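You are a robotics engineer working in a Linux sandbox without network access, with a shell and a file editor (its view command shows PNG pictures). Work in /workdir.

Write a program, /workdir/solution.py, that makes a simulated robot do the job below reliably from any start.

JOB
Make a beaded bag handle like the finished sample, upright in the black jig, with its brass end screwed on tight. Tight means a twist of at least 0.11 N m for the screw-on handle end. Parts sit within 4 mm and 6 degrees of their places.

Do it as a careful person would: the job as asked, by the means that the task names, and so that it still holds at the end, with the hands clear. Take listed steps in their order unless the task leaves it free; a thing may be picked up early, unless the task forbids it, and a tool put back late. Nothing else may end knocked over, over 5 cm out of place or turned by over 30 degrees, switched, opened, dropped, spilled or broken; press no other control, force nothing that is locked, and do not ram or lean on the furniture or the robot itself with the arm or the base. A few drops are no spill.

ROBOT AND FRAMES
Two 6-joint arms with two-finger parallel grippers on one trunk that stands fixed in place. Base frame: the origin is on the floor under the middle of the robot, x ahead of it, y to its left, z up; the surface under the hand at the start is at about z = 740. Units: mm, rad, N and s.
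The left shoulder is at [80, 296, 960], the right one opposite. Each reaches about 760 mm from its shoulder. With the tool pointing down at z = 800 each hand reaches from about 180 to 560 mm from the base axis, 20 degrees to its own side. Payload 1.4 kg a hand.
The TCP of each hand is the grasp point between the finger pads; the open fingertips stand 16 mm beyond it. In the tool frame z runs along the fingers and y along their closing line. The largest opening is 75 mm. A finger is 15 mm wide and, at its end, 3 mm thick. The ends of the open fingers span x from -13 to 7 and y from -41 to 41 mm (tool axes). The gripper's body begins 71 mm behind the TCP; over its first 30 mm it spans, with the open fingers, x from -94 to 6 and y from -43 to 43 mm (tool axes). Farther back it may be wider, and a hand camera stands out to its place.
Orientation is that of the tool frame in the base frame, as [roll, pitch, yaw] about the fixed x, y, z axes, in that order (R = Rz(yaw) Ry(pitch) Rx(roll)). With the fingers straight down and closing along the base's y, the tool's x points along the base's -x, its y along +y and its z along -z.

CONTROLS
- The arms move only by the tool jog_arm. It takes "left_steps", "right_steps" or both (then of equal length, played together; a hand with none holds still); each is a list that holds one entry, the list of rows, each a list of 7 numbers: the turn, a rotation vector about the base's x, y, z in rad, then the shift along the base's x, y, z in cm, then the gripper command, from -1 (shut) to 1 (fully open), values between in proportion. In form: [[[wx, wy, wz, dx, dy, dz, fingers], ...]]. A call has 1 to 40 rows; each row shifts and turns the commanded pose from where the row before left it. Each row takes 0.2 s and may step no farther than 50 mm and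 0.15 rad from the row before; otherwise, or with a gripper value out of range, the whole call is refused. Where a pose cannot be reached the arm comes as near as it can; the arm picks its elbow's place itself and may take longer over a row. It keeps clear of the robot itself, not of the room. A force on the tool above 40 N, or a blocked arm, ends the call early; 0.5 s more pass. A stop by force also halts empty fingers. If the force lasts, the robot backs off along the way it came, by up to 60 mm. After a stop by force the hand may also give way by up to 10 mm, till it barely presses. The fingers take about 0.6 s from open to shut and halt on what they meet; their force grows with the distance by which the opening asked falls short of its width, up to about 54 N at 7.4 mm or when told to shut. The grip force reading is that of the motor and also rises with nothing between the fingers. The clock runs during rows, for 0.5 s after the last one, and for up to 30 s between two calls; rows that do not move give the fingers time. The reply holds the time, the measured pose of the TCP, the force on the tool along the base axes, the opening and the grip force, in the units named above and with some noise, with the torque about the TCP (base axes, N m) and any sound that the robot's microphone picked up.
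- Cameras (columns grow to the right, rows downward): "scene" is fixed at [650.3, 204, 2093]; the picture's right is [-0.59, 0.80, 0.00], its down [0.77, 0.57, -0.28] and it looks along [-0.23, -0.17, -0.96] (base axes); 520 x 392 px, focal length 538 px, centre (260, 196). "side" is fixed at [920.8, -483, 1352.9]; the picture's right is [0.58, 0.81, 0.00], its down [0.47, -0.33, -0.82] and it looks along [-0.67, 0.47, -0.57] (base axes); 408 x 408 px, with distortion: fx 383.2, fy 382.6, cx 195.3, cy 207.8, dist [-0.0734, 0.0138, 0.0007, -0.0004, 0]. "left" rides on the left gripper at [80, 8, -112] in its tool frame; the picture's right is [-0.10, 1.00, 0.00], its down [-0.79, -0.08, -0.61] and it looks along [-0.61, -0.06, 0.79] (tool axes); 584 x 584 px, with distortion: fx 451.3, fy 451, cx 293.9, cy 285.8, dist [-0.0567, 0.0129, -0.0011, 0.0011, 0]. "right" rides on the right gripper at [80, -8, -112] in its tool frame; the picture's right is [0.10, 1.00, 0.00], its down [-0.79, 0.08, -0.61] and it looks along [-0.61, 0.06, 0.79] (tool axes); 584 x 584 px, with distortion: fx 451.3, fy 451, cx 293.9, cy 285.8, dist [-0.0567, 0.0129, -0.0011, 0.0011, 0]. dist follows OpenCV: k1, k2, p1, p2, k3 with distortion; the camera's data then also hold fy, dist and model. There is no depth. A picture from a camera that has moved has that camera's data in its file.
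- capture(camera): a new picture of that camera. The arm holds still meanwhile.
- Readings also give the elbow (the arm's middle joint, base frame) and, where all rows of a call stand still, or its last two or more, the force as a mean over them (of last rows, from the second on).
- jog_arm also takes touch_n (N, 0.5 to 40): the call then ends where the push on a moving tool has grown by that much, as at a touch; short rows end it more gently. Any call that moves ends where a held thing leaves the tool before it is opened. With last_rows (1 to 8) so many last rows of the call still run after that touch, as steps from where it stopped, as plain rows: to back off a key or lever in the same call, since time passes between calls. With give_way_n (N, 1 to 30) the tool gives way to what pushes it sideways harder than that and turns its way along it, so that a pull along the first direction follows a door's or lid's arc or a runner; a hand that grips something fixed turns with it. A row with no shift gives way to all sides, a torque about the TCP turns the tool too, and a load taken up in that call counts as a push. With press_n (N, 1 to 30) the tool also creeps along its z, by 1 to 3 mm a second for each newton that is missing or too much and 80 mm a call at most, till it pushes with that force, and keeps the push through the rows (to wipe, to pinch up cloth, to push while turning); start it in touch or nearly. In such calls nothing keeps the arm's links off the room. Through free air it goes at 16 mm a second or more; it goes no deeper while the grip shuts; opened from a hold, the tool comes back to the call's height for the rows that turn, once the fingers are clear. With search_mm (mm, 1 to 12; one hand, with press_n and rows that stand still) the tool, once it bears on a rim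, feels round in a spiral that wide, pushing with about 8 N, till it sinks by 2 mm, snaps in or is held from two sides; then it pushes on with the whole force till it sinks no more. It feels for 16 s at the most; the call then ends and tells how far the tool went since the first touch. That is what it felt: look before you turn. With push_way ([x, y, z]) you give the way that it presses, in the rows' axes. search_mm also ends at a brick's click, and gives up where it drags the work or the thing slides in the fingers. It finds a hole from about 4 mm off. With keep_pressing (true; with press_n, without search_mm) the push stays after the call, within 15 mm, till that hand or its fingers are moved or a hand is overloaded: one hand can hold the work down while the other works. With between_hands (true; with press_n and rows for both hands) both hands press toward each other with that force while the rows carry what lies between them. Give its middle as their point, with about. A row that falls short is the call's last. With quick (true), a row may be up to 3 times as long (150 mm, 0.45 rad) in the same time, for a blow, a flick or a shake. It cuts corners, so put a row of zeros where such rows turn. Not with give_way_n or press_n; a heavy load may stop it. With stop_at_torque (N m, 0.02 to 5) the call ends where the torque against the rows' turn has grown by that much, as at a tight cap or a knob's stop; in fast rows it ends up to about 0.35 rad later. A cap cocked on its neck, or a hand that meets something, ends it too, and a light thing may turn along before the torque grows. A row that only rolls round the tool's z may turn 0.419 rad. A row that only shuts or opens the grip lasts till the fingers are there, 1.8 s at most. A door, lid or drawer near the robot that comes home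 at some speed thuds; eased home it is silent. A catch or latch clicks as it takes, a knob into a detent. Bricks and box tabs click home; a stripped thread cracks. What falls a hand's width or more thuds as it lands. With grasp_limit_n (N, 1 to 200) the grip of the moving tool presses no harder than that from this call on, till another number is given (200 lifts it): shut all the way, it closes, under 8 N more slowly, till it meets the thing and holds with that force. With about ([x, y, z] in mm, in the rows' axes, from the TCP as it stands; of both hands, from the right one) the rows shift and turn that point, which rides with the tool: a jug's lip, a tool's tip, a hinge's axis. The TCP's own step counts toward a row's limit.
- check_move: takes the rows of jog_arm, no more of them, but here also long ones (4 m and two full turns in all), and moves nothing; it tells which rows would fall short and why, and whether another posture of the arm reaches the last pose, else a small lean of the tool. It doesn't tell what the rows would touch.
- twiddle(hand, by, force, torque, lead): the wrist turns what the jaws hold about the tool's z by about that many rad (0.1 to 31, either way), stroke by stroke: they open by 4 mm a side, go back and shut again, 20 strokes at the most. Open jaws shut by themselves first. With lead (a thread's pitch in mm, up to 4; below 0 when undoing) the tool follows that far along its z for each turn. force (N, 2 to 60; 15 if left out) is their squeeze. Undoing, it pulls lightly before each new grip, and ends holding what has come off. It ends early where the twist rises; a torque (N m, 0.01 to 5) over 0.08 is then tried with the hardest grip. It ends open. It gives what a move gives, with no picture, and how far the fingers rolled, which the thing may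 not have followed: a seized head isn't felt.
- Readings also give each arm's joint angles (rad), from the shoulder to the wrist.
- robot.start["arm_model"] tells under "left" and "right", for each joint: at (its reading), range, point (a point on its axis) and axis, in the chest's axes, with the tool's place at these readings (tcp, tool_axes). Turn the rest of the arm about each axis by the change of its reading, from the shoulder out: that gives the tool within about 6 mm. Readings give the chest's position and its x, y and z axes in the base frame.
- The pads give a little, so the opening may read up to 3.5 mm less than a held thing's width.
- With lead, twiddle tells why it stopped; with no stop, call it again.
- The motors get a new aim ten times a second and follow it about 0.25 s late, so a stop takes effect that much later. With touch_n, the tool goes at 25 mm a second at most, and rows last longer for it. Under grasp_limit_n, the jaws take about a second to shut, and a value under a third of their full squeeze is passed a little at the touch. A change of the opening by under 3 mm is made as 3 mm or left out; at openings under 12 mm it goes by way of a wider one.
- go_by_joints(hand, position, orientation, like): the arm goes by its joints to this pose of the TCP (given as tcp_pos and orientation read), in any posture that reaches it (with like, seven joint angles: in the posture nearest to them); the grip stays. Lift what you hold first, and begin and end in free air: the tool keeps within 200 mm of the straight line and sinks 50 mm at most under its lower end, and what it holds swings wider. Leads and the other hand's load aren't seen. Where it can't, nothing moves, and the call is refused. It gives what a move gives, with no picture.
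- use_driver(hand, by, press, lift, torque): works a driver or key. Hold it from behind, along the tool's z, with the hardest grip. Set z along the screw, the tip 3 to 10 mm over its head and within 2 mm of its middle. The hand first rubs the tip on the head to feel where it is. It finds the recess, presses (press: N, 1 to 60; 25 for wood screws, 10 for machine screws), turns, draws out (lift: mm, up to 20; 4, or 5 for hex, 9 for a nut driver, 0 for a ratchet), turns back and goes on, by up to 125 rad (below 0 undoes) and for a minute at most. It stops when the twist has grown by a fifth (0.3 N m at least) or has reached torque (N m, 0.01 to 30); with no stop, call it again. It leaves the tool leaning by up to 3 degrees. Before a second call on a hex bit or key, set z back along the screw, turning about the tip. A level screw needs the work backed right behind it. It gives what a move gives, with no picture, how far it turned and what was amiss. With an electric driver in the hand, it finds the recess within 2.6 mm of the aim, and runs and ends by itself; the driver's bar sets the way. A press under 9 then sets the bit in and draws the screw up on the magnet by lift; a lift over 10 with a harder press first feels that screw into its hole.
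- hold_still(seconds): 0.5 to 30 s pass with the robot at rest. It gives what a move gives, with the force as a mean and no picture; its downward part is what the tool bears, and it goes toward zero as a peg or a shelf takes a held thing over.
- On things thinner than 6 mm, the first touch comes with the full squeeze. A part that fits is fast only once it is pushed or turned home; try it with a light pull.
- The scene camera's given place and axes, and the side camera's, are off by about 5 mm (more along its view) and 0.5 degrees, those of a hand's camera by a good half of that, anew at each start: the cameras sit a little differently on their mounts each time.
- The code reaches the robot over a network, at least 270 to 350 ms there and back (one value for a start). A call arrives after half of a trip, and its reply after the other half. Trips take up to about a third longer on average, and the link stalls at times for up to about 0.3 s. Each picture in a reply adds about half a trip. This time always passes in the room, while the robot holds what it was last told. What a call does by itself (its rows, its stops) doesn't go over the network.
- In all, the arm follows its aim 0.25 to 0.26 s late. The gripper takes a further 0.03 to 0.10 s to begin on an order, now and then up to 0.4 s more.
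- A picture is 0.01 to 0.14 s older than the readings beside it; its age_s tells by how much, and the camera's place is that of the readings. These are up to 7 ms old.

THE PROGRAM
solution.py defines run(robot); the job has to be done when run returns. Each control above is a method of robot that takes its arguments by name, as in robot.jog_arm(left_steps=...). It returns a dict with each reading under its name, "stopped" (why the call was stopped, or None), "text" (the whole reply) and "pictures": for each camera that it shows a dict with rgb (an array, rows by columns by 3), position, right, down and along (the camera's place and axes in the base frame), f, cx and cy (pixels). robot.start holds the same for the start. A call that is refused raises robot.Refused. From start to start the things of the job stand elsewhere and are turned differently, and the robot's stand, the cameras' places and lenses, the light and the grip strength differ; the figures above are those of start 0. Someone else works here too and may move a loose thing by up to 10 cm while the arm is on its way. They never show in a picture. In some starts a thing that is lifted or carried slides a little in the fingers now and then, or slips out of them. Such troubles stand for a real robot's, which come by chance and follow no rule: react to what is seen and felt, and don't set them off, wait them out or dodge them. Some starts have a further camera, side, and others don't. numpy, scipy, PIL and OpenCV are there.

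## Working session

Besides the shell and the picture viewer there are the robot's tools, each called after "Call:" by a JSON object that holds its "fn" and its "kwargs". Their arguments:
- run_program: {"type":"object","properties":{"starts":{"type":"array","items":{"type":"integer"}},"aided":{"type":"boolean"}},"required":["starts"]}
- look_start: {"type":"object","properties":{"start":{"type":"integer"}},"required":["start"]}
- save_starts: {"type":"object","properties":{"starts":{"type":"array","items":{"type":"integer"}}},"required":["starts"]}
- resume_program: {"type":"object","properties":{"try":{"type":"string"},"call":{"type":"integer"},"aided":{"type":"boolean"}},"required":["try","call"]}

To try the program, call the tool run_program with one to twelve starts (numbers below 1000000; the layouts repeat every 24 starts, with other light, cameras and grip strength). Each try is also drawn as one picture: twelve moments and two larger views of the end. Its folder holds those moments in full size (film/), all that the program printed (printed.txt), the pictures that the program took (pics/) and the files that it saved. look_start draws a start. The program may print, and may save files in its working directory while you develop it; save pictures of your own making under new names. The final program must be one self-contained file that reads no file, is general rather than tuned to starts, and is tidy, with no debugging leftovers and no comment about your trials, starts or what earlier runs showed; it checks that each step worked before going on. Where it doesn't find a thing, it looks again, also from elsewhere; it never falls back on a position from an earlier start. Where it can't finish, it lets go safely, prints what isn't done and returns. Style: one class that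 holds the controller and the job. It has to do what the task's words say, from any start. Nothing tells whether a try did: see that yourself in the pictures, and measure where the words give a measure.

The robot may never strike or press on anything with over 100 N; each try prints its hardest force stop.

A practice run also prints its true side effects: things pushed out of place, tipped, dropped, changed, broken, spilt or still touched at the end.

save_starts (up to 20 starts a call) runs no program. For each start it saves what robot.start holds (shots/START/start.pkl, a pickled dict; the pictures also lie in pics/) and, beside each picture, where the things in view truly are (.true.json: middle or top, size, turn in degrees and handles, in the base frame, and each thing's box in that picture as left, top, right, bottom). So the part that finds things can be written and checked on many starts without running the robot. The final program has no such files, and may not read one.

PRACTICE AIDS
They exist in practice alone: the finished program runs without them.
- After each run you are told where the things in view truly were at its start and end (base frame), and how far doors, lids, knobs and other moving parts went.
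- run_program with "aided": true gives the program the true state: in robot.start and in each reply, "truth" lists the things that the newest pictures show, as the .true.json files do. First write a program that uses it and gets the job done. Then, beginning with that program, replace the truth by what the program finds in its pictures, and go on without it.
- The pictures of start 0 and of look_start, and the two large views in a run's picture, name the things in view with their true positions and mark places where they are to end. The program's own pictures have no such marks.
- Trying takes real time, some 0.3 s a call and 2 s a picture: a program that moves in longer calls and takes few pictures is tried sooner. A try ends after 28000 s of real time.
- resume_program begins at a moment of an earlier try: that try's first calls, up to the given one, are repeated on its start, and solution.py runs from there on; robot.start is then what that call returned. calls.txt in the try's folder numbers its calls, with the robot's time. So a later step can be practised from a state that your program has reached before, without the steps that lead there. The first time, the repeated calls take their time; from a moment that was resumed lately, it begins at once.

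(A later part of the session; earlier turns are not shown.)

```bash
cd /workdir && cat src/c_core.py
```

```text
class HandleMaker:
    """The controller (estimate, cameras, motion) and the job."""

    def __init__(self, robot):
        self.robot = robot
        self.reading = robot.start
        chest = np.array(robot.start["chest position"], float)
        self.arms = {hand: read_arm(robot.start["arm_model"][hand], chest) for hand in HANDS}
        self.joints = {hand: self.read_joints(hand) for hand in HANDS}
        self.play = dict.fromkeys(HANDS, 0.0)
        self.lag = {hand: np.zeros(6) for hand in HANDS}
        self.opening = dict.fromkeys(HANDS, OPEN)
        self.things, self.obstacles, self.grips = {}, {}, {}
        self.fixed, self.last_seen, self.stack = set(), {}, []
        self.blocks, self.state, self.cov = {}, np.zeros(0), np.zeros((0, 0))
        self.mounts = {}
        for name, picture in robot.start["pictures"].items():
            view = make_view(name, picture)
            if name in HANDS:
                position, rot = self.read_pose(name)
                self.mounts[name] = (rot.T @ (view.position - position), rot.T @ view.rot)
                self.declare((name, "mount"), [3.0] * 3 + [0.25 * DEG] * 3)
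            else:
                self.declare((name, "mount"), [6.0] * 3 + [0.5 * DEG] * 3)
        for hand in HANDS:
            for block, (usual, spread) in ARM_ERRORS.items():
                self.declare((hand, block), spread)
                self.value(hand, block)[:] = usual

    # ------------------------------------------------------------ the estimate

    def declare(self, key, spread):
        """Starts a block of the state afresh, with these standard deviations or this covariance."""
        spread = np.asarray(spread, float)
        if key not in self.blocks:
            self.blocks[key] = slice(len(self.state), len(self.state) + len(spread))
            self.state = np.pad(self.state, (0, len(spread)))
            self.cov = np.pad(self.cov, (0, len(spread)))
        block = self.blocks[key]
        self.state[block] = 0
        self.cov[block, :] = self.cov[:, block] = 0
        self.cov[block, block] = np.diag(spread ** 2) if spread.ndim == 1 else spread

    def value(self, *key):
        return self.state[self.blocks[key]]

    def read_pose(self, hand):
        return (np.array(self.reading[hand + "_tcp_pos"], float),
                Rotation.from_euler("xyz", self.reading[hand + "_orientation"]).as_matrix())

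    def read_joints(self, hand):
        """The joint angles, refined by the finer reading of the tool's pose."""
        rounded = np.array(self.reading[hand + "_joint angles"], float)[JOINTS]
        q, miss = inverse(self.arms[hand], *self.read_pose(hand), rounded)
        return q if miss < 1 else rounded

    def take_reading(self, reply):
        """Takes new readings; the slack in the joints changes where an arm has moved."""
        self.reading = reply
        for hand in HANDS:
            old, self.joints[hand] = self.joints[hand], self.read_joints(hand)
            moved = self.joints[hand] - old
            self.play[hand] = np.clip(self.play[hand] + moved[0], -BACKLASH, BACKLASH)
            keep = 0.995 if np.abs(moved).max() < 0.0025 else 0.85 * np.exp(-np.abs(moved).max() / 0.3)
            block = self.blocks[hand, "slack"]
            self.state[block] *= keep
            self.cov[block, :] *= keep
            self.cov[:, block] *= keep
            self.cov[block, block] += np.diag(ARM_ERRORS["slack"][1] ** 2) * (1 - keep ** 2)

    def joint_errors(self, hand, q):
        """By how much the joints truly differ from these readings, and gravity's lever on each."""
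        position, rot, points, axes = forward(self.arms[hand], q)
        centre = position + rot @ [-44, 0, -130]
        lever = (axes * np.cross(centre - points, -UP)).sum(1) / 300
        errors = self.value(hand, "offset") + self.value(hand, "sag") * lever + self.value(hand, "slack")[:6]
        errors[0] -= self.play[hand]
        return errors, lever

    def true_arm(self, hand):
        arm, base = self.arms[hand], self.value(hand, "base")
        rot = turn(base[3:])
        shift = WORK_SPOT - rot @ WORK_SPOT + base[:3] + self.value(hand, "slack")[6:]
        return SimpleNamespace(at=arm.at, limits=arm.limits, points=arm.points @ rot.T + shift, axes=arm.axes @ rot.T,
                               tcp=rot @ (arm.tcp + arm.tool @ self.value(hand, "tool")) + shift, tool=rot @ arm.tool)

    def hand_pose(self, hand):
        """The tool's true position and axes, and its twist for a change of the state."""
        errors, lever = self.joint_errors(hand, self.joints[hand])
        position, rot, points, axes = forward(self.true_arm(hand), self.joints[hand] + errors)
        by_joint = np.vstack([np.cross(points, axes).T, axes.T])
        twist = np.zeros((6, len(self.state)))
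        twist[:, self.blocks[hand, "offset"]] = by_joint
        twist[:, self.blocks[hand, "sag"]] = by_joint * lever
        twist[:, self.blocks[hand, "slack"]] = np.c_[by_joint, np.eye(6, 3)]
        twist[:, self.blocks[hand, "base"]] = twist_about(WORK_SPOT)
        twist[:3, self.blocks[hand, "tool"]] = rot
        return position, rot, twist

    def mounted_pose(self, key, hand, position, rot):
        """Pose and twist of what sits at a pose on a hand (or in the room), corrected by a block of the state."""
        if hand:
            base, axes, twist = self.hand_pose(hand)
        else:
            base, axes, twist = np.zeros(3), np.eye(3), np.zeros((6, len(self.state)))
        change = self.state[self.blocks[key]]
        position = base + axes @ (position + change[:3])
        twist[:, self.blocks[key]] = twist_about(position) @ np.kron(np.eye(2), axes)
        return position, axes @ turn(change[3:]) @ rot, twist

    def pose(self, name):
        thing = self.things[name]
        return self.mounted_pose((name, "pose"), thing.hand, thing.position, thing.rot)

    def put(self, name, shape, position, rot, spread, hand=None, pivot=(0, 0, 0)):
        """Enters a thing at a pose in the room, from where it may ride on a hand.

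        `spread` tells how unsure that is, along and about the axes of the hand or the room;
        the turns are in degrees, about the point `pivot` of the thing."""
        position = np.asarray(position, float)
        if hand:
            base, axes, _ = self.hand_pose(hand)
            position, rot = axes.T @ (position - base), axes.T @ rot
        self.things[name] = SimpleNamespace(shape=shape, hand=hand, position=position, rot=rot)
        root = twist_about(rot @ np.asarray(pivot, float)) * np.multiply(spread, [1, 1, 1, DEG, DEG, DEG])
        self.declare((name, "pose"), root @ root.T)

    def loosen(self, name, spread, hand=None, pivot=(0, 0, 0)):
        """Keeps a thing where it is believed to be, but allows that it has moved."""
        self.put(name, self.things[name].shape, *self.pose(name)[:2], spread, hand, pivot)

    # ------------------------------------------------------------ seeing

    def look(self, camera):
        """A new picture, taken when the arm has come to rest."""
        for _ in range(3):
            view = make_view(camera, self.robot.capture(camera=camera)["pictures"][camera])
            if camera not in HANDS:
                break
            position, rot = self.read_pose(camera)
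            if np.linalg.norm(view.position - position - rot @ self.mounts[camera][0]) < 3.5:
                break
            self.take_reading(self.robot.hold_still(seconds=0.5))
        self.aim(view)
        return view

    def aim(self, view):
        """Sets a view's pose from the estimate and returns its twist."""
        hand = view.name if view.name in HANDS else None
        place = self.mounts[hand] if hand else view.given
        view.position, view.rot, twist = self.mounted_pose((view.name, "mount"), hand, *place)
        return twist

    def screens(self, view, name=None):
        """What may hide a thing in a view: (pieces, position, axes, margin) of the hands and the other things."""
        found = []
        for hand in HANDS:
            if name != hand + " fingers":
                parts = fingers(self.reading[hand + "_width"], WHOLE_FINGER) + HAND_BODY
                margin = 0.8 if hand in (view.name, name and self.things[name].hand) else 2.0
                found.append((parts + [HAND_CAMERA] * (hand != view.name), *self.hand_pose(hand)[:2], margin))
        found += [(thing.shape, *self.pose(key)[:2], 0.7) for key, thing in self.things.items() if key != name]
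        return found + [(parts, np.zeros(3), np.eye(3), 0.0) for parts in self.obstacles.values()]

    @staticmethod
    def unhidden(view, points, screens):
        clear = in_frame(view, project(view, points)) & (depth(view, points) > 40)
        for parts, position, rot, margin in screens:
            eye, local = (view.position - position) @ rot, (points - position) @ rot
            for part in parts:
                clear[clear] = ~crossed(part, eye, local[clear], margin)
        return clear

    def contour(self, view, name, screens):
        """The visible outline of a thing: points, normals, and their motion (px) for a change of the state."""
        twist = -self.aim(view)
        position, rot, own_twist = self.pose(name)
        shape = self.things[name].shape
        points, normals = [], []
        for part in shape:
            rest = ([fellow for fellow in shape if fellow is not part], position, rot, 0.4)
            marks = [mark for mark in part.marks if breadth(view, position + mark @ rot.T) > 3]
            for line in (part.points, *marks):
                p, n = outline(view, position + line @ rot.T)
                clear = self.unhidden(view, p, screens + [rest] + [([part], position, rot, -0.1)] * (line is not part.points))
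                points.append(p[clear])
                normals.append(n[clear])
        points, normals = np.concatenate(points), np.concatenate(normals)
        twist = twist + own_twist
        rows = np.c_[normals, np.cross(points, normals)] @ twist * (view.f / depth(view, points))[:, None]
        return points, normals, rows, twist

    def track(self, view, name, need=0.5):
        """Fits a thing's outline to a view. Keeps the fit, and returns its share of edges, if that reaches `need`."""
        before, information = self.state.copy(), np.linalg.inv(self.cov)
        screens, random = self.screens(view, name), np.random.default_rng(0)
        best = SimpleNamespace(merit=need, share=0.0, state=before, cov=self.cov)
        for attempt in range(4):
            self.state = before + (attempt > 0) * 0.8 * np.linalg.cholesky(self.cov) @ random.normal(size=len(before))
            share, total = self.fit_outline(view, name, screens, before, information)
            merit = share - 0.003 * (self.state - before) @ information @ (self.state - before)
            if merit > best.merit:
                best = SimpleNamespace(merit=merit, share=share, state=self.state, cov=np.linalg.inv(total))
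            if merit > 0.75:
                break
        self.state, self.cov = best.state, (best.cov + best.cov.T) / 2
        self.aim(view)
        return best.share

    def fit_outline(self, view, name, screens, before, information):
        """One search and refinement from the present state: the share of edges, and the information after it."""
        points, normals, rows, twist = self.contour(view, name, screens)
        if len(points) < MIN_POINTS:
            return 0.0, information
        spread = twist @ self.cov @ twist.T
        found = search_outline(view, points, normals, spread, twist @ (before - self.state))
        self.state = before + self.cov @ twist.T @ np.linalg.pinv(spread, 1e-12) @ found
        for window in (4, 3, 2, 2, 2):
            points, normals, rows, _ = self.contour(view, name, screens)
            if len(points) < MIN_POINTS:
                return 0.0, information
            offsets, strength = find_edges(view, points, normals, window)
            trust = np.clip(strength / EDGE - 0.5, 0, 1) / (1 + (offsets / (0.35 * window)) ** 2) ** 2
            weights = trust * min(1.0, 70 / len(points)) / 0.6 ** 2
            gain = rows.T * weights - np.outer(rows.T @ weights, weights) / (weights.sum() + 1 / SWELL ** 2)
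            total = information + gain @ rows
            self.state = self.state + np.linalg.solve(total, gain @ offsets - information @ (self.state - before))
        return float(np.mean((strength > EDGE) & (np.abs(offsets) < 0.9))), total

    def track_fingers(self, view, hand):
        """Fits the outline of a hand's fingers, which tells its own camera's mount and the other one where it is."""
        name = hand + " fingers"
        self.put(name, fingers(self.reading[hand + "_width"]), *self.hand_pose(hand)[:2], [0.02] * 6, hand)
        self.track(view, name, 0.4)
        del self.things[name]

    def see(self, camera, *names):
        """Takes a picture and fits these things to it; returns the names of those that were found."""
        view = self.look(camera)
        for hand in {self.things[name].hand for name in names} - {None, camera}:
            self.track_fingers(view, hand)
        return {name for name in names if self.track(view, name)}

    # ------------------------------------------------------------ moving

    def jog(self, hand, steps, **options):
        """Plays (shift, turn) steps; tells why the arm stopped early, or None."""
        grip = float(2 * self.opening[hand] / OPEN - 1)
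        rows = [[*map(float, spin), *map(float, np.divide(shift, 10)), grip] for shift, spin in steps]
        for first in range(0, len(rows), 40):
            self.take_reading(self.robot.jog_arm(**{hand + "_steps": [rows[first:first + 40]]}, **options))
            halt = self.reading["stopped"] or next((why for key, why in self.reading.items() if "out of reach" in key), None)
            if halt:
                self.lag[hand] = np.zeros(6)
                return halt
        return None

    def set_opening(self, hand, opening, **options):
        self.opening[hand] = opening
        self.jog(hand, [STILL] * 3, **options)
        return self.reading[hand + "_width"]

    def joints_for(self, hand, position, rot, margin=0.03):
        """The joint readings at which the tool truly has a pose, or None where it can't."""
        arm = self.true_arm(hand)
        guess = np.array([0, 0.5, 1.5, 0.5, np.pi / 2, 0])
        guess[0] = np.sign(arm.axes[0, 2]) * heading_of(position - arm.points[0]) * DEG
        q, miss = inverse(arm, position, rot, guess)
        q = q - self.joint_errors(hand, q)[0]
        inside = (q > arm.limits[:, 0] + margin).all() and (q < arm.limits[:, 1] - margin).all()
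        return q if miss < 0.5 and inside and q[2] > STRAIGHT_ELBOW else None

    def follow(self, hand, path, **options):
        """Leads the arm through a list of joint readings that begins with the present ones, making up for friction."""
        at, poses = path[0], []
        for q in path:
            lag = LAG * [1, self.joint_errors(hand, q)[1][1], 1, 1, 1, 1]
            moves = np.abs(q - at) > 0.25 * lag
            self.lag[hand] = np.where(moves, np.sign(q - at) * lag, self.lag[hand])
            at = np.where(moves, q, at)
            poses.append(forward(self.arms[hand], at + self.lag[hand])[:2])
        steps = [(b[0] - a[0], rotvec(b[1] @ a[1].T)) for a, b in zip(poses, poses[1:])]
        return self.jog(hand, steps + [STILL], **options)

    def held(self, hand):
        return next((name for name, thing in self.things.items() if thing.hand == hand), None)

    def hand_parts(self, hand, opening=None):
        """The pieces of a hand and of what it holds, in the tool frame."""
        parts = fingers(opening or self.reading[hand + "_width"], WHOLE_FINGER) + HAND_BODY + [HAND_CAMERA]
        name = self.held(hand)
        if name:
            base, axes, _ = self.hand_pose(hand)
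            position, rot, _ = self.pose(name)
            parts = parts + placed(self.things[name].shape, (position - base) @ axes, axes.T @ rot)
        return parts

    def clear(self, hand, poses, margin, floor=FREE_Z, ignore=None, opening=None):
        """Whether a hand, at each of these poses, stays over a floor and keeps a margin from all that is known."""
        around = placed(self.hand_parts(other(hand)), *self.hand_pose(other(hand))[:2]) + sum(self.obstacles.values(), [])
        for name, thing in self.things.items():
            if name != ignore and not thing.hand:
                around += placed(thing.shape, *self.pose(name)[:2])
        parts = self.hand_parts(hand, opening)
        return all(own.points[:, 2].min() > floor and all(apart(own, part, margin) for part in around)
                   for pose in poses for own in placed(parts, *pose))

    def joint_path(self, hand, start, goal):
        """Joint readings, a row apart, with all joints turning evenly."""
        poses = [forward(self.arms[hand], q)[:2] for q in np.linspace(start, goal, 9)]
        largest = max(max(np.linalg.norm(b[0] - a[0]) / 36, np.linalg.norm(rotvec(b[1] @ a[1].T)) / 0.12)
                      for a, b in zip(poses, poses[1:]))
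        return [start + (goal - start) * share for share in eased(8 * largest)[1:]]

    def travel(self, hand, position, rot):
        """Goes to a pose through free air, raising the arm at the shoulder as far as the way needs. Tells if it could."""
        start, goal = self.joints[hand], self.joints_for(hand, position, rot)
        if goal is None or not self.clear(hand, [(position, rot)], 6.0):
            return False
        arm = self.true_arm(hand)
        for margin in (20.0, 8.0, 0.0):
            for lift in (0.0, 0.15, 0.3, 0.5, 0.8):
                raised = np.array([0, -lift, 0, 0, 0, 0])
                stops = [start, start + raised, goal + raised, goal] if lift else [start, goal]
                path = [start] + [q for a, b in zip(stops, stops[1:]) for q in self.joint_path(hand, a, b)]
                poses = [forward(arm, q + self.joint_errors(hand, q)[0])[:2] for q in path]
                midway = [pose for pose in poses if min(np.linalg.norm(pose[0] - poses[end][0]) for end in (0, -1)) > margin]
                if self.clear(hand, midway, margin):
                    halt = self.follow(hand, path)
                    require(not halt, f"the {hand} arm was stopped on its way: {halt}")
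                    return True
        return False

    def step(self, hand, shift, spin=(0, 0, 0), point=(0, 0, 0), pace=25.0, turn_pace=0.1, **options):
        """Shifts a point of the tool from where it is and turns about it, along the room's true axes."""
        arm, path = self.true_arm(hand), [self.joints[hand]]
        true_q = path[0] + self.joint_errors(hand, path[0])[0]
        position, rot = forward(arm, true_q)[:2]
        for share in eased(max(np.linalg.norm(shift) / pace, np.linalg.norm(spin) / turn_pace))[1:]:
            axes = turn(share * np.asarray(spin)) @ rot
            true_q = inverse(arm, position + share * np.asarray(shift) + (rot - axes) @ point, axes, true_q)[0]
            path.append(true_q - self.joint_errors(hand, true_q - self.joint_errors(hand, path[-1])[0])[0])
        return self.follow(hand, path, **options)

    def go(self, hand, position, rot, point=(0, 0, 0), **options):
        """One straight move of a point of the tool to a position."""
        now, axes, _ = self.hand_pose(hand)
        spin = rotvec(rot @ axes.T)
        return self.step(hand, position - now - axes @ point, spin * (np.linalg.norm(spin) > 0.7 * DEG), point, **options)

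    def viewpoint(self, hand, target, distance, pitch, heading, off_axis=22.0):
        """The tool pose from which its camera sees a target beyond the fingertips."""
        rot = tool_axes(pitch, heading)
        sight = rot @ [-np.sin(off_axis * DEG), 0, np.cos(off_axis * DEG)]
        return target - distance * sight - rot @ self.mounts[hand][0], rot

    def watch(self, hand, target, choices):
        """Takes a camera to the first free viewpoint out of (distance, pitch, heading) choices. Tells if it could."""
        now, axes, _ = self.hand_pose(hand)
        for choice in choices:
            position, rot = self.viewpoint(hand, target, *choice)
            if np.linalg.norm(position - now) < 12 and np.linalg.norm(rotvec(rot @ axes.T)) < 3 * DEG:
                return True
            if (self.joints_for(hand, position, rot, 0.06) is not None and self.clear(hand, [(position, rot)], 20.0)
                    and self.travel(hand, position, rot)):
                return True
        return False

    def park(self, hand):
        return self.travel(hand, np.array([330.0, 300.0 * SIDE[hand], 1000.0]), tool_axes(70, 0))

    def radial(self, hand, position):
        """The heading from a shoulder to a position."""
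        return heading_of(position - self.arms[hand].points[0])
```

```bash
cd /workdir && cat src/d_find.py src/e_job.py
```

```text
    # ------------------------------------------------------------ finding things

    def loose(self, kind=None):
        """The names of the things, of one kind or of all, that lie about on the table."""
        return [name for name, thing in self.things.items()
                if not thing.hand and name not in self.fixed and kind in (None, kind_of(name))]

    def forget(self, name):
        self.last_seen[kind_of(name)] = self.pose(name)[0]
        self.fixed.discard(name)
        del self.things[name]

    def in_view(self, view, name):
        """The share of a thing's outline that a view shows."""
        return len(self.contour(view, name, self.screens(view, name))[0]) / self.outline_size(view, name)

    def outline_size(self, view, name):
        position, rot, _ = self.pose(name)
        return max(1, sum(len(outline(view, position + part.points @ rot.T)[0]) for part in self.things[name].shape))

    def scan(self, hand):
        """Takes a picture, drops the loose things that are no longer in their places and enters new ones."""
        view = self.look(hand)
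        for name in self.loose():
            if self.in_view(view, name) > 0.55 and not self.recognise(view, name):
                self.forget(name)
        self.discover(view)

    def look_over(self, place, distance, swerve=0):
        """Scans the table about a place, with the hand of that side."""
        hand = HANDS[int(place[1] < 0)]
        if self.opening[hand] < OPEN:
            self.set_opening(hand, OPEN)
        heading = self.radial(hand, place) + swerve
        choices = [(distance * share, pitch, heading, 32) for share in (1, 0.85) for pitch in range(90, 45, -8)]
        choices.sort(key=lambda choice: -choice[0] * np.sin((choice[1] - 32) * DEG))
        if self.watch(hand, place, choices) or (self.park(other(hand)) and self.watch(hand, place, choices)):
            self.scan(hand)

    def find(self, kind):
        """Finds a loose thing and looks at it closely from two sides; searches the table as far as need be."""
        for count, patch in enumerate([*PATCHES, *PATCHES, None]):
            for name in self.loose(kind):
                self.loosen(name, [3.0, 3.0, 2.0, 1.0, 1.0, 3.0], pivot=GRIPS[kind].hold)
                for swerve in (25, -25):
                    if name in self.things:
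                        position, rot, _ = self.pose(name)
                        self.look_over(position + rot @ GRIPS[kind].hold, 290, swerve)
                if name in self.things:
                    return name
            require(patch is not None, f"found no {kind} part")
            if not self.loose(kind):
                near = self.last_seen.get(kind, WORK_SPOT)
                patches = sorted(PATCHES, key=lambda place: np.linalg.norm(place - near))
                self.look_over(patches[count % len(patches)], 400, 0 if count < len(patches) else 30)

    def get_bearings(self):
        """Finds the jig and the things about it, and learns the arms' errors by looking at it from several sides."""
        for hand in HANDS:
            self.track_fingers(make_view(hand, self.robot.start["pictures"][hand]), hand)
        for hand in HANDS:
            self.park(hand)
        for patch in sorted(PATCHES, key=lambda place: np.linalg.norm(place - WORK_SPOT)):
            self.look_over(patch, 400)
            if "jig" in self.things:
                break
        require("jig" in self.things, "found no jig")
        self.fixed.add("jig")
        for hand in HANDS:
            self.park(other(hand))
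            seen = 0
            for distance, pitch, heading in ((350, 66, 25), (240, 42, -5), (250, 50, 75), (380, 50, 45)):
                if self.watch(hand, self.pose("jig")[0] + 20 * UP, [(distance, pitch, -SIDE[hand] * heading)]):
                    seen += len(self.see(hand, "jig"))
            require(seen >= 2, f"the {hand} camera does not make out the jig")
        self.park("right")
        for side in (1, -1):
            self.look_over(np.array([500, 230 * side, TABLE_Z]), 400)

    # ------------------------------------------------------------ handling parts

    def in_tool(self, name, point):
        """A point of a held thing, in the frame of its hand."""
        position, rot, _ = self.pose(name)
        base, axes, _ = self.hand_pose(self.things[name].hand)
        return (position + rot @ point - base) @ axes

    def rod_point(self, height):
        position, rot, _ = self.pose("rod")
        return position + height * rot[:, 2]

    def hover_pose(self, kind, hand, pitch, lean, height):
        """The tool's pose when it holds a part upright, at a height over where it is to go in."""
        if kind == "rod":
            jig, upright, _ = self.pose("jig")
            foot, rot = jig + JIG_HEIGHT * UP, upright @ tool_axes(pitch, lean)
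        else:
            foot = self.rod_point(ROD_LENGTH + (BEADS[kind].height / 2 if kind in BEADS else 0))
            rot = tool_axes(pitch, self.radial(hand, foot) + 15 * (kind == "end"))
        return foot + height * UP + GRIPS[kind].hold - rot @ GRIPS[kind].pad, rot

    def grip_pose(self, name, grip):
        """The tool's pose for a grip on a thing, with the fingertips just over what it lies on."""
        position, rot, _ = self.pose(name)
        way = GRIPS[kind_of(name)]
        axes = rot @ grip.twin @ tool_axes(grip.pitch, grip.lean)
        tcp = position + rot @ way.hold - axes @ way.pad
        ground = TABLE_Z
        if kind_of(name) in BEADS:
            ground = max(ground, position[2] + (self.things[name].shape[0].points @ rot[2]).min())
        tips = min((part.points @ axes[2]).min() for part in fingers(grip.width + 18)) + tcp[2]
        return tcp + max(0.0, ground + 1.5 - tips) * UP, axes, ground

    def choose_grip(self, name):
        """The easiest grip that is free, and in reach both where the thing lies and where it is to go."""
        kind, (position, rot, _) = kind_of(name), self.pose(name)
        way, grips = GRIPS[kind], []
        for hand, twin, pitch, lean in product(HANDS, way.twins, way.pitches, way.leans):
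            axes = rot @ twin @ tool_axes(pitch, lean)
            if axes[2, 2] < -0.5 and abs(axes[2, 1]) < (0.65 if kind == "rod" else 0.2):
                swerve = np.arccos(np.clip(axes[:, 1] @ level(self.radial(hand, position) + 90), -1, 1)) / DEG
                cost = 0.25 * swerve + 100 * abs(axes[2, 1]) - pitch - 0.1 * SIDE[hand] * position[1]
                width = np.ptp(SHAPES[kind][-1].points @ tool_axes(pitch, lean)[:, 1])
                grips.append(SimpleNamespace(hand=hand, twin=twin, pitch=pitch, lean=lean, width=width, cost=cost))
        for slack, margin in ((0.1, 5.0), (0.06, 2.5), (0.02, 0.5)):
            for grip in sorted(grips, key=lambda grip: grip.cost):
                tcp, axes, ground = self.grip_pose(name, grip)
                poses = [(tcp + rise * UP, axes) for rise in (0, 30, 65)]
                goals = [self.hover_pose(kind, grip.hand, grip.pitch, grip.lean, height) for height in (-20, 45)]
                if (all(self.joints_for(grip.hand, *pose, slack) is not None for pose in poses + goals)
                        and self.clear(grip.hand, poses, margin, ground, name, grip.width + 18)):
                    return grip
        raise Setback(f"found no free grip on the {kind} part")

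    def close_in(self, hand, position):
        """Makes up for what the arm has fallen short of a position, by short guarded moves."""
        for _ in range(4):
            now, axes, _ = self.hand_pose(hand)
            miss = position - now
            if abs(miss @ axes[:, 1]) < 1.2 and np.hypot(*miss[:2]) < 2.0 and -1.5 < miss[2] < 2.0:
                return
            require(np.linalg.norm(self.reading[hand + "_force"]) < 12, f"the {hand} hand met something")
            self.step(hand, 0.9 * miss, touch_n=12)
        require(np.linalg.norm(position - self.hand_pose(hand)[0]) < 4, f"the {hand} hand did not get to its place")

    def shut_on(self, hand, name, width):
        found = self.set_opening(hand, 0.0, grasp_limit_n=GRIPS[kind_of(name)].force)
        require(max(1.5, width - 4.5) < found < width + 2.5, f"the fingers did not get hold of the {name}")
        self.loosen(name, [1.0, 1.0, 1.0, 1.5, 1.5, 1.5], hand, GRIPS[kind_of(name)].hold)

    def fetch(self, kind):
        """Picks up a part, unless a hand still holds it. Returns the hand and the part's name."""
        for hand in HANDS:
            if self.held(hand):
                return hand, self.held(hand)
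        name = self.find(kind)
        if kind == "rod" and self.pose(name)[0][2] > ROD_REST_Z - 6:
            self.obstacles["rest"] = placed(REST, *self.pose(name)[:2])
        grip = self.choose_grip(name)
        hand = grip.hand
        self.things[name].rot, grip.twin = self.things[name].rot @ grip.twin, np.eye(3)
        self.set_opening(hand, grip.width + 18)
        position, rot, _ = self.grip_pose(name, grip)
        require(self.travel(hand, position + 55 * UP, rot), f"found no way to the {name}")
        for height in (25, 11, 0):
            if not self.recognise(self.look(hand), name):
                self.forget(name)
                raise Setback(f"the {name} is not where it was")
            position, rot, _ = self.grip_pose(name, grip)
            self.go(hand, position + height * UP, rot, touch_n=15)
        self.close_in(hand, position)
        self.shut_on(hand, name, grip.width)
        grip.source, self.grips[hand] = self.hand_pose(hand)[:2], grip
        self.step(hand, 14 * UP, pace=5.0)
        self.step(hand, 50 * UP)
        return hand, name

    def still_held(self, hand):
        """Tells whether a hand still has its load, and forgets a load that is gone."""
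        name = self.held(hand)
        if name and self.reading[hand + "_width"] < max(1.5, self.grips[hand].width - 8):
            self.forget(name)
        return self.held(hand) is not None

    def gauge(self, name, target, slide):
        """Looks at a held thing and its target with both cameras, allowing that it has slid in the fingers."""
        hand = self.things[name].hand
        for share in (slide, 2.5):
            require(self.still_held(hand), f"the {name} has slipped out of the fingers")
            turns = [10, 6, 4] if name == "rod" else [2, 4, 2]
            self.loosen(name, share * np.array([3.0, 0.8, 3.0, *turns]), hand, GRIPS[kind_of(name)].hold)
            if name in self.see(hand, name, *[target] * (target == "rod")):
                self.see(other(hand), name, target)
                return
        raise Setback(f"lost sight of the {name}")

    def set_in(self, name, target, mouth, goal, depth):
        """Carries a held thing over its target, lines up its point `mouth` and lowers it by `depth` past the goal.

        `goal` gives the place for that point and the turn that the thing still needs."""
        hand = self.things[name].hand
        grip = self.grips[hand]
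        require(self.still_held(hand), f"the {name} has slipped out of the fingers")
        hover = self.hover_pose(kind_of(name), hand, grip.pitch, grip.lean, 38)
        require(self.travel(hand, *hover) or (self.park(other(hand)) and self.travel(hand, *hover)),
                f"found no way to carry the {name}")
        if target == "jig":
            posts = [(distance, 42, 78 * SIDE[hand]) for distance in (250, 290, 330, 370)]
        else:
            posts = [(distance, pitch, 54 * -SIDE[other(hand)], 40) for distance in (350, 390) for pitch in (52, 46)]
        if self.opening[other(hand)] < OPEN:
            self.set_opening(other(hand), OPEN)
        require(self.watch(other(hand), goal()[0] + 10 * UP, posts), "found no place to watch from")

        def miss():
            position, rot, _ = self.pose(name)
            return goal()[0] - position - rot @ mouth

        for attempt in range(12):
            self.gauge(name, target, 0.3 if attempt else 1.0)
            height, spin = 7 if attempt else 20, goal()[1]
            shift = miss() + height * UP
            if attempt > 1:
                if np.hypot(*shift[:2]) < 0.4 + 0.1 * attempt and abs(shift[2]) < 4:
                    break
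                shift, spin = shift * [0.9, 0.9, abs(shift[2]) > 3], spin * (np.linalg.norm(spin) > 3 * DEG)
            point, axes = self.in_tool(name, mouth), self.hand_pose(hand)[1]
            for share in (1, 0.7, 0.4, 0):
                turned = turn(share * spin) @ axes
                if self.joints_for(hand, goal()[0] + height * UP - turned @ point, turned) is not None:
                    break
            self.step(hand, shift, share * spin * (np.linalg.norm(spin) > 1.2 * DEG), point)
        else:
            raise Setback(f"could not line up the {name}")
        for _ in range(3):
            self.step(hand, (miss()[2] - depth - 1.5) * UP, pace=4.0, touch_n=14)
            self.gauge(name, target, 0.3)
            require(np.hypot(*miss()[:2]) < 3.0, f"the {name} went past its place")
            if miss()[2] > 0.7 * depth:
                return
            require(np.linalg.norm(self.reading[hand + "_force"]) < 10, f"the {name} does not go in")
        raise Setback(f"the {name} does not go in")

    def let_go(self, hand, opening):
        """Opens the fingers; what they held stays in the room."""
        self.set_opening(hand, opening)
        if self.held(hand):
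            self.loosen(self.held(hand), [1.5, 1.5, 1.0, 1.0, 1.0, 3.0])

    def back_off(self, hand):
        """Takes an empty hand level away from the rod, or any hand up from where it is low."""
        position, axes, _ = self.hand_pose(hand)
        by_rod = "jig" in self.things and np.hypot(*(position - self.pose("jig")[0])[:2]) < 45
        if by_rod and not self.held(hand):
            self.step(hand, 15 * UP - 60 * level(heading_of(axes[:, 1]) - 90))
        elif by_rod or position[2] < FREE_Z + 40:
            self.step(hand, max(30, FREE_Z + 50 - position[2]) * UP)

    # ------------------------------------------------------------ the steps of the job

    def stand_rod(self):
        hand, _ = self.fetch("rod")

        def goal():
            position, rot, _ = self.pose("jig")
            return position + JIG_HEIGHT * UP, rotvec(rot @ self.pose("rod")[1].T)

        self.set_in("rod", "jig", np.zeros(3), goal, 10)
        for _ in range(4):
            rise = self.pose("rod")[0][2] - goal()[0][2] + SLOT_DEPTH
            if rise < 2.0:
                break
            self.step(hand, -(rise + 3) * UP, pace=4.0, touch_n=12)
            self.gauge("rod", "jig", 0.3)
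        else:
            raise Setback("the rod does not go down into the jig")
        self.let_go(hand, 30.0)
        self.back_off(hand)
        self.put("rod", ROD, goal()[0] - SLOT_DEPTH * UP, self.pose("jig")[1], [0.6, 0.6, 0.8, 1.2, 1.2, 2.0], pivot=20 * UP)
        if not (self.see(hand, "rod") | self.see(other(hand), "jig", "rod")) - {"jig"}:
            self.forget("rod")
            raise Setback("the rod does not stand in the jig")
        self.fixed.add("rod")

    def stack_top(self):
        return ROD_SHOULDER + sum(BEADS[kind].height for kind in self.stack)

    def onto_rod(self, name, mouth, depth):
        self.loosen("rod", [0.3, 0.3, 0.3, 0.7, 0.7, 0.5], pivot=20 * UP)

        def goal():
            return self.rod_point(ROD_LENGTH), np.cross(self.pose(name)[1][:, 2], self.pose("rod")[1][:, 2])

        self.set_in(name, "rod", mouth, goal, depth)

    def thread_bead(self, kind):
        bead = BEADS[kind]
        hand, name = self.fetch(kind)
        self.onto_rod(name, -bead.height / 2 * UP, 10)
        seat = self.stack_top() + bead.height / 2
        lowest = max(seat + 2, ROD_LENGTH - 82)
        self.step(hand, self.rod_point(lowest) - self.pose(name)[0], pace=12.0)
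        self.let_go(hand, 2 * bead.radius + 16)
        self.back_off(hand)
        self.put(name, bead.shape, self.rod_point(seat), self.pose("rod")[1], [1.2, 1.2, 1.5, 1.5, 1.5, 1.0])
        seated = self.recognise(self.look(other(hand)), name)
        for swerve in (0, 35, -35):
            heading = self.radial(hand, self.rod_point(seat)) + swerve
            if not seated and self.watch(hand, self.rod_point(seat), [(260, pitch, heading) for pitch in (40, 50)]):
                seated = self.recognise(self.look(hand), name)
        self.forget(name)
        require(seated, f"the {name} is not on the rod")
        self.obstacles.setdefault("stack", []).extend(placed(bead.shape, self.rod_point(seat), self.pose("rod")[1]))
        self.stack.append(kind)

    def tool_heading(self, hand):
        return heading_of(self.hand_pose(hand)[1][:, 1]) - 90

    def take_end_anew(self, hand, highest):
        """Turns the open hand back about the brass end, at most to a heading, and grips its tab, flat or by the edges."""
        way = GRIPS["end"]
        for looked in (False, True):
            position, rot, _ = self.pose("end")
            if not looked:
                heading = highest - (highest - heading_of(rot[:, 0])) % 90
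            axes = tool_axes(32, heading + wrap(heading_of(rot[:, 0]) - heading, 90))
            tcp = position + way.hold - axes @ way.pad
            if looked:
                self.close_in(hand, tcp)
            else:
                self.go(hand, position + way.hold, axes, way.pad)
                if not self.see(hand, "end") | self.see(other(hand), "end"):
                    self.loosen("end", [4.0, 4.0, 3.0, 3.0, 3.0, 20.0])
                    if not self.see(hand, "end") | self.see(other(hand), "end"):
                        self.forget("end")
                        raise Setback("the brass end is no longer on the rod")
        self.grips[hand].width = np.ptp(END[1].points @ (axes[:, 1] @ rot))
        self.shut_on(hand, "end", self.grips[hand].width)

    def turn_end(self, hand, degrees, **options):
        """Turns the brass end clockwise, pressing lightly. Returns why it stopped early, and the twist after it."""
        halt = self.step(hand, -degrees / 90 * UP, -degrees * DEG * UP, self.in_tool("end", np.zeros(3)), turn_pace=0.08, **options)
        return halt, self.reading[hand + "_torque"][2]

    def screw_on_end(self):
        """Screws the brass end on by quarter turns about the rod, and returns the twist that it took at last."""
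        if "end" not in self.fixed:
            self.screwing, _ = self.fetch("end")
            self.onto_rod("end", np.zeros(3), 5.5)
            self.fixed.add("end")
        hand, free = self.screwing, []
        lowest = self.radial(hand, self.rod_point(ROD_LENGTH)) - 44
        for _ in range(60):
            if not self.held(hand):
                self.take_end_anew(hand, lowest + 96)
            halt, twist = self.turn_end(hand, self.tool_heading(hand) - lowest, stop_at_torque=TIGHT)
            idle = np.median(free) if free else 0.05
            for _ in range(3 if halt else 0):
                twist = self.turn_end(hand, 4)[1]
                if twist - idle > TIGHT:
                    break
            self.let_go(hand, 44.0)
            gap = self.pose("end")[0][2] - self.rod_point(self.stack_top())[2]
            if twist - idle > TIGHT and gap < 3.0:
                self.back_off(hand)
                return twist - idle
            free += [twist] * (not halt)
        raise Setback("the brass end does not get tight")

    # ------------------------------------------------------------ the whole job

    def recover(self):
        """After a setback: empty hands open, and both get into free air."""
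        for hand in HANDS:
            if not self.still_held(hand) or self.held(hand) in self.fixed:
                self.let_go(hand, max(self.opening[hand], 44.0))
            self.back_off(hand)

    def persist(self, step, *arguments):
        """Tries a step until it works, a few times at most."""
        for tries_left in range(5, -1, -1):
            try:
                return step(*arguments)
            except Setback as setback:
                self.note(setback)
                self.recover()
                if not tries_left:
                    raise

    def make(self):
        self.persist(self.get_bearings)
        order = self.persist(self.read_sample)
        self.persist(self.stand_rod)
        self.checkpoint("rod")
        for kind in order:
            self.persist(self.thread_bead, kind)
        self.checkpoint("beads")
        twist = self.persist(self.screw_on_end)
        for hand in HANDS:
            self.park(hand)
        print(f"tight with {twist:.2f} N m")
```

```bash
cd /workdir && cat dev.py stubs.py x13.py build.sh off.py show.py tr.py
```

```text
# ======================================================= dev wrapper
import pickle, os, traceback, time
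np.set_printoptions(precision=2,suppress=True,linewidth=170)
class Rec:
    def __init__(s,robot): s._r=robot; s.start=robot.start; s.Refused=robot.Refused; s.log=[('start',{},robot.start)]; s.truth={}; s.n=0; s.last_truth=robot.start.get('truth')
    def __getattr__(s,name):
        def f(**k):
            r=getattr(s._r,name)(**k); s.log.append((name,k,r)); s.n+=1
            if 'truth' in r: s.last_truth=r['truth']
            return r
        return f
class Dev(HandleMaker):
    out='.'; draw=True
    def say(s,*a):
        with open(s.out+'/dbg.txt','a') as f: print(f'[{s.robot.n}]',*a,file=f)
    def true(s,name): return [t for t in s.robot.last_truth if t['name']==name]
    def note(s,e):
        s.say('SETBACK',e); s.snap('setback')
    def snap(s,tag):
        r=s.robot._r.capture(camera='scene'); s.robot.log.append(('capture',{'camera':'scene'},r)); s.robot.n+=1
        if 'truth' in r: s.say('TRUTH',tag,'; '.join('%s %s t%s y%s'%(t['name'][:12],[int(v) for v in t['centre']],t.get('tilt'),int(t['yaw'])) for t in r['truth'] if 'sample' not in t['name']))
    def fetch(s,kind):
        s.say('FETCH',kind); return super().fetch(kind)
    def choose_grip(s,name):
        t0=time.time(); g=super().choose_grip(name); s.say('GRIP',name,g.hand,'pitch',g.pitch,'lean',g.lean,'cost %.0f'%g.cost,'t %.1f'%(time.time()-t0)); return g
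    def gauge(s,name,target,slide):
        super().gauge(name,target,slide)
        p,R,_=s.pose(name); k=kind_of(name); T=s.true(TN[k]) if s.robot.last_truth else []; g=GRIPS[k]
        mid={'rod':107,'end':19.5}.get(k,0); c=p+mid*R[:,2]; ref=np.r_[s.pose('jig')[0][:2],0] if k=='rod' else s.rod_point(ROD_LENGTH)
        o=''
        if T:
            t=min(T,key=lambda t:np.linalg.norm(c-t['centre'])); r=s.true('handle rod'); tr=np.array([550,0,0.]) if k=='rod' or not r else np.array([2*r[0]['centre'][0]-550,2*r[0]['centre'][1],966])
            o='true %s tilt %s'%(t['centre']-tr,t['tilt'])
        s.say('GAUGE',name,'est',c-ref,'tilt %.0f'%(np.arccos(min(1,abs(R[2,2])))/DEG),o,'in tool',s.in_tool(name,g.hold)-g.pad)
    def track(s,view,name,need=0.5):
        p0=s.pose(name)[0]; c0=view.position.copy(); s.aim(view); u0=project(view,p0)
        r=super().track(view,name,need)
        p,R,_=s.pose(name)
        if s.draw:
            P,N,_,_=s.contour(view,name,s.screens(view,name)); sh=-1
            if len(P) and not name.endswith('fingers'):
                o,q=find_edges(view,P,N,2); ok=(q>EDGE)&(np.abs(o)<0.9); sh=ok.mean()
                uv=project(view,P); lo=np.maximum(uv.min(0)-25,0).astype(int); hi=np.minimum(uv.max(0)+25,view.size).astype(int); S=float(np.clip(480/(hi-lo).max(),0.8,5))
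                im=cv2.resize(view.rgb[lo[1]:hi[1],lo[0]:hi[0]],None,fx=S,fy=S,interpolation=cv2.INTER_CUBIC)
                for u,k in zip((uv-lo+0.5)*S-0.5,ok): cv2.circle(im,(int(round(u[0])),int(round(u[1]))),1 if S>2 else 0,(0,255,0) if k else (255,0,0),-1)
                os.makedirs(s.out+'/dbg',exist_ok=True); s.k=getattr(s,'k',0)+1
                cv2.imwrite(f'{s.out}/dbg/{s.robot.n:04d}_{s.k:04d}_{view.name}_{name.replace(" ","")}.jpg',im[::-1,::-1,::-1] if view.name in HANDS else im[...,::-1])
            s.say(f'  track {view.name} {name} {r:.2f} ({sh:.2f} n={len(P)}) px',project(view,p)-u0,'pos',p,'d',p-p0,'z',R[:2,2]/DEG,'yaw %.1f'%heading_of(R[:,0]))
        return r
    def jog(s,hand,steps,**o):
        r=super().jog(hand,steps,**o); p,R,_=s.hand_pose(hand); d=s.reading
        s.say(f'jog {hand} n={len(steps)}',np.sum([a for a,b in steps],0),'->',p,'pitch %.1f head %.1f'%(np.arctan2(-R[2,2],-R[2,0])/DEG,heading_of(R[:,1])-90),'F',d[hand+'_force'],'T',d[hand+'_torque'],'w',d[hand+'_width'],d[hand+'_gripper_force'],o or '',r or '',*[f'{k}={v}' for k,v in d.items() if 'sound' in k or 'heard' in k])
        return r
    def checkpoint(s,name):
        pickle.dump({k:v for k,v in s.__dict__.items() if k!='robot'},open(f'{s.out}/ck_{name}.pkl','wb')); s.say('CHECKPOINT',name,'call',s.robot.n)
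def run(robot):
    rec=Rec(robot)
    if 'RESUME' in globals():
        d=Dev.__new__(Dev); d.__dict__.update(pickle.load(open('/workdir/runs/'+RESUME,'rb'))); d.robot=rec; d.__dict__.setdefault('lag',{h:np.zeros(6) for h in HANDS})
    else: d=Dev(rec)
    try: experiment(d)
    except Exception: d.say(traceback.format_exc()); print(traceback.format_exc()[-400:])
    finally: pickle.dump(rec.log,open('log.pkl','wb'))

TN={'brown':'small round bead','teal':'drum bead','white':'round bead','pink':'barrel bead','orange':'large round bead','yellow':'disc bead','blue':'bicone bead','rod':'handle rod','end':'screw-on handle end'}
def discover(s,view):
    s.say('SCAN',view.name)
    new=[]
    if 'jig' not in s.things: new.append(('jig',np.array([550,0,TABLE_Z]),np.eye(3),[10,10,0.1,0.05,0.05,1.5],(0,0,0)))
    for k,n in TN.items():
        for t in s.true(n):
            c=np.array(t['centre'])
            if c[2]>790 or k in s.fixed: continue
            if k=='rod':
                R=tool_axes(0,t['yaw']-90); new.append((k,c-107*R[:,2],R,[6,6,0.7,0.7,0.7,2],(0,0,107)))
            elif k=='end': new.append((k,c-19.5*UP,yawed(t['yaw']+90),[5,5,0.3,0.3,0.3,10],(0,0,0)))
            else: new.append((k,c,np.eye(3),[5,5,4,0.5,0.5,1],(0,0,0)))
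    for k,p,R,sp,pv in new:
        if any(np.linalg.norm(s.pose(n)[0]-p)<25 for n in s.things if kind_of(n)==k) or k in s.things: continue
        name=k if k not in BEADS else next(n for n in (f'{k} bead {i}' for i in range(1,20)) if n not in s.things)
        s.put(name,SHAPES[k],p,R,sp,pivot=pv)
        if s.in_view(view,name)<0.5 or not s.recognise(view,name): del s.things[name]
Dev.discover=discover
Dev.recognise=lambda s,view,name: s.track(view,name)>0
def read_sample(s):
    for hand,ch in (('right',(420,55,12)),('right',(330,35,20))):
        s.watch(hand,np.array([810,-130,870.]),[(*ch,30)]); s.look(hand); s.say('SAMPLE')
    return ['brown','teal','white','pink','orange','pink','white','teal','brown']
Dev.read_sample=read_sample
def experiment(s):
    s.make()
#!/bin/bash
# usage: build.sh experiment.py
cd /workdir; cat src/[a-y]_*.py dev.py stubs.py $1 > solution.py; python3 -m py_compile solution.py
import pickle,types,time,glob
src=''.join(open(f).read() for f in sorted(glob.glob('/workdir/src/[a-y]_*.py')))
exec(src)
np.set_printoptions(precision=2,suppress=True,linewidth=170)
def fresh(i=0):
    st=pickle.load(open(f'/workdir/shots/{i}/start.pkl','rb'))
    return HandleMaker(types.SimpleNamespace(start=st))
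exec(open('/workdir/dev.py').read())
import shutil
def replay(run):
    L=pickle.load(open(glob.glob(f'/workdir/runs/{run}*/log.pkl')[0],'rb'))
    shutil.rmtree('/workdir/runs/off',ignore_errors=True); os.makedirs('/workdir/runs/off')
    s=Dev(types.SimpleNamespace(start=L[0][2],n=0,last_truth=None)); s.out='/workdir/runs/off'
    for h in HANDS: s.track_fingers(make_view(h,L[0][2]['pictures'][h]),h)
    def gen():
        for i,(n,k,r) in enumerate(L):
            s.robot.n=i
            if 'truth' in r: s.robot.last_truth=r['truth']
            if n=='capture':
                v=make_view(k['camera'],r['pictures'][k['camera']]); s.aim(v); yield i,v
            elif i: s.take_reading(r); yield i,None
    return s,gen()
import sys,glob
from mont import *
# show.py run lo hi [cols] [filter]
run=sys.argv[1]; lo,hi=int(sys.argv[2]),int(sys.argv[3]); cols=int(sys.argv[4]) if len(sys.argv)>4 else 4; flt=sys.argv[5] if len(sys.argv)>5 else ''
fs=[f for f in sorted(glob.glob(f'/workdir/runs/{run}*/dbg/*{flt}*.jpg')) if lo<=int(f.split('/')[-1][:4])<=hi]
ims=[]
W=1400//cols
for f in fs:
    im=Image.open(f); k=min(W/im.width,W/im.height); ims.append(np.array(im.resize((int(im.width*k),int(im.height*k)),Image.LANCZOS)))
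mont(ims,'/workdir/v/a.png',cols,labels=[f.split('/')[-1][:-4] for f in fs]); print(len(fs))
import json,glob,pickle,numpy as np
def truth(i):
    T={}
    for f in glob.glob(f'shots/{i}/pics/*.true.json'):
        for t in json.load(open(f))['things']:
            T[(t['name'],tuple(t['centre']))]=t
    return list(T.values())
def start(i): return pickle.load(open(f'shots/{i}/start.pkl','rb'))
```

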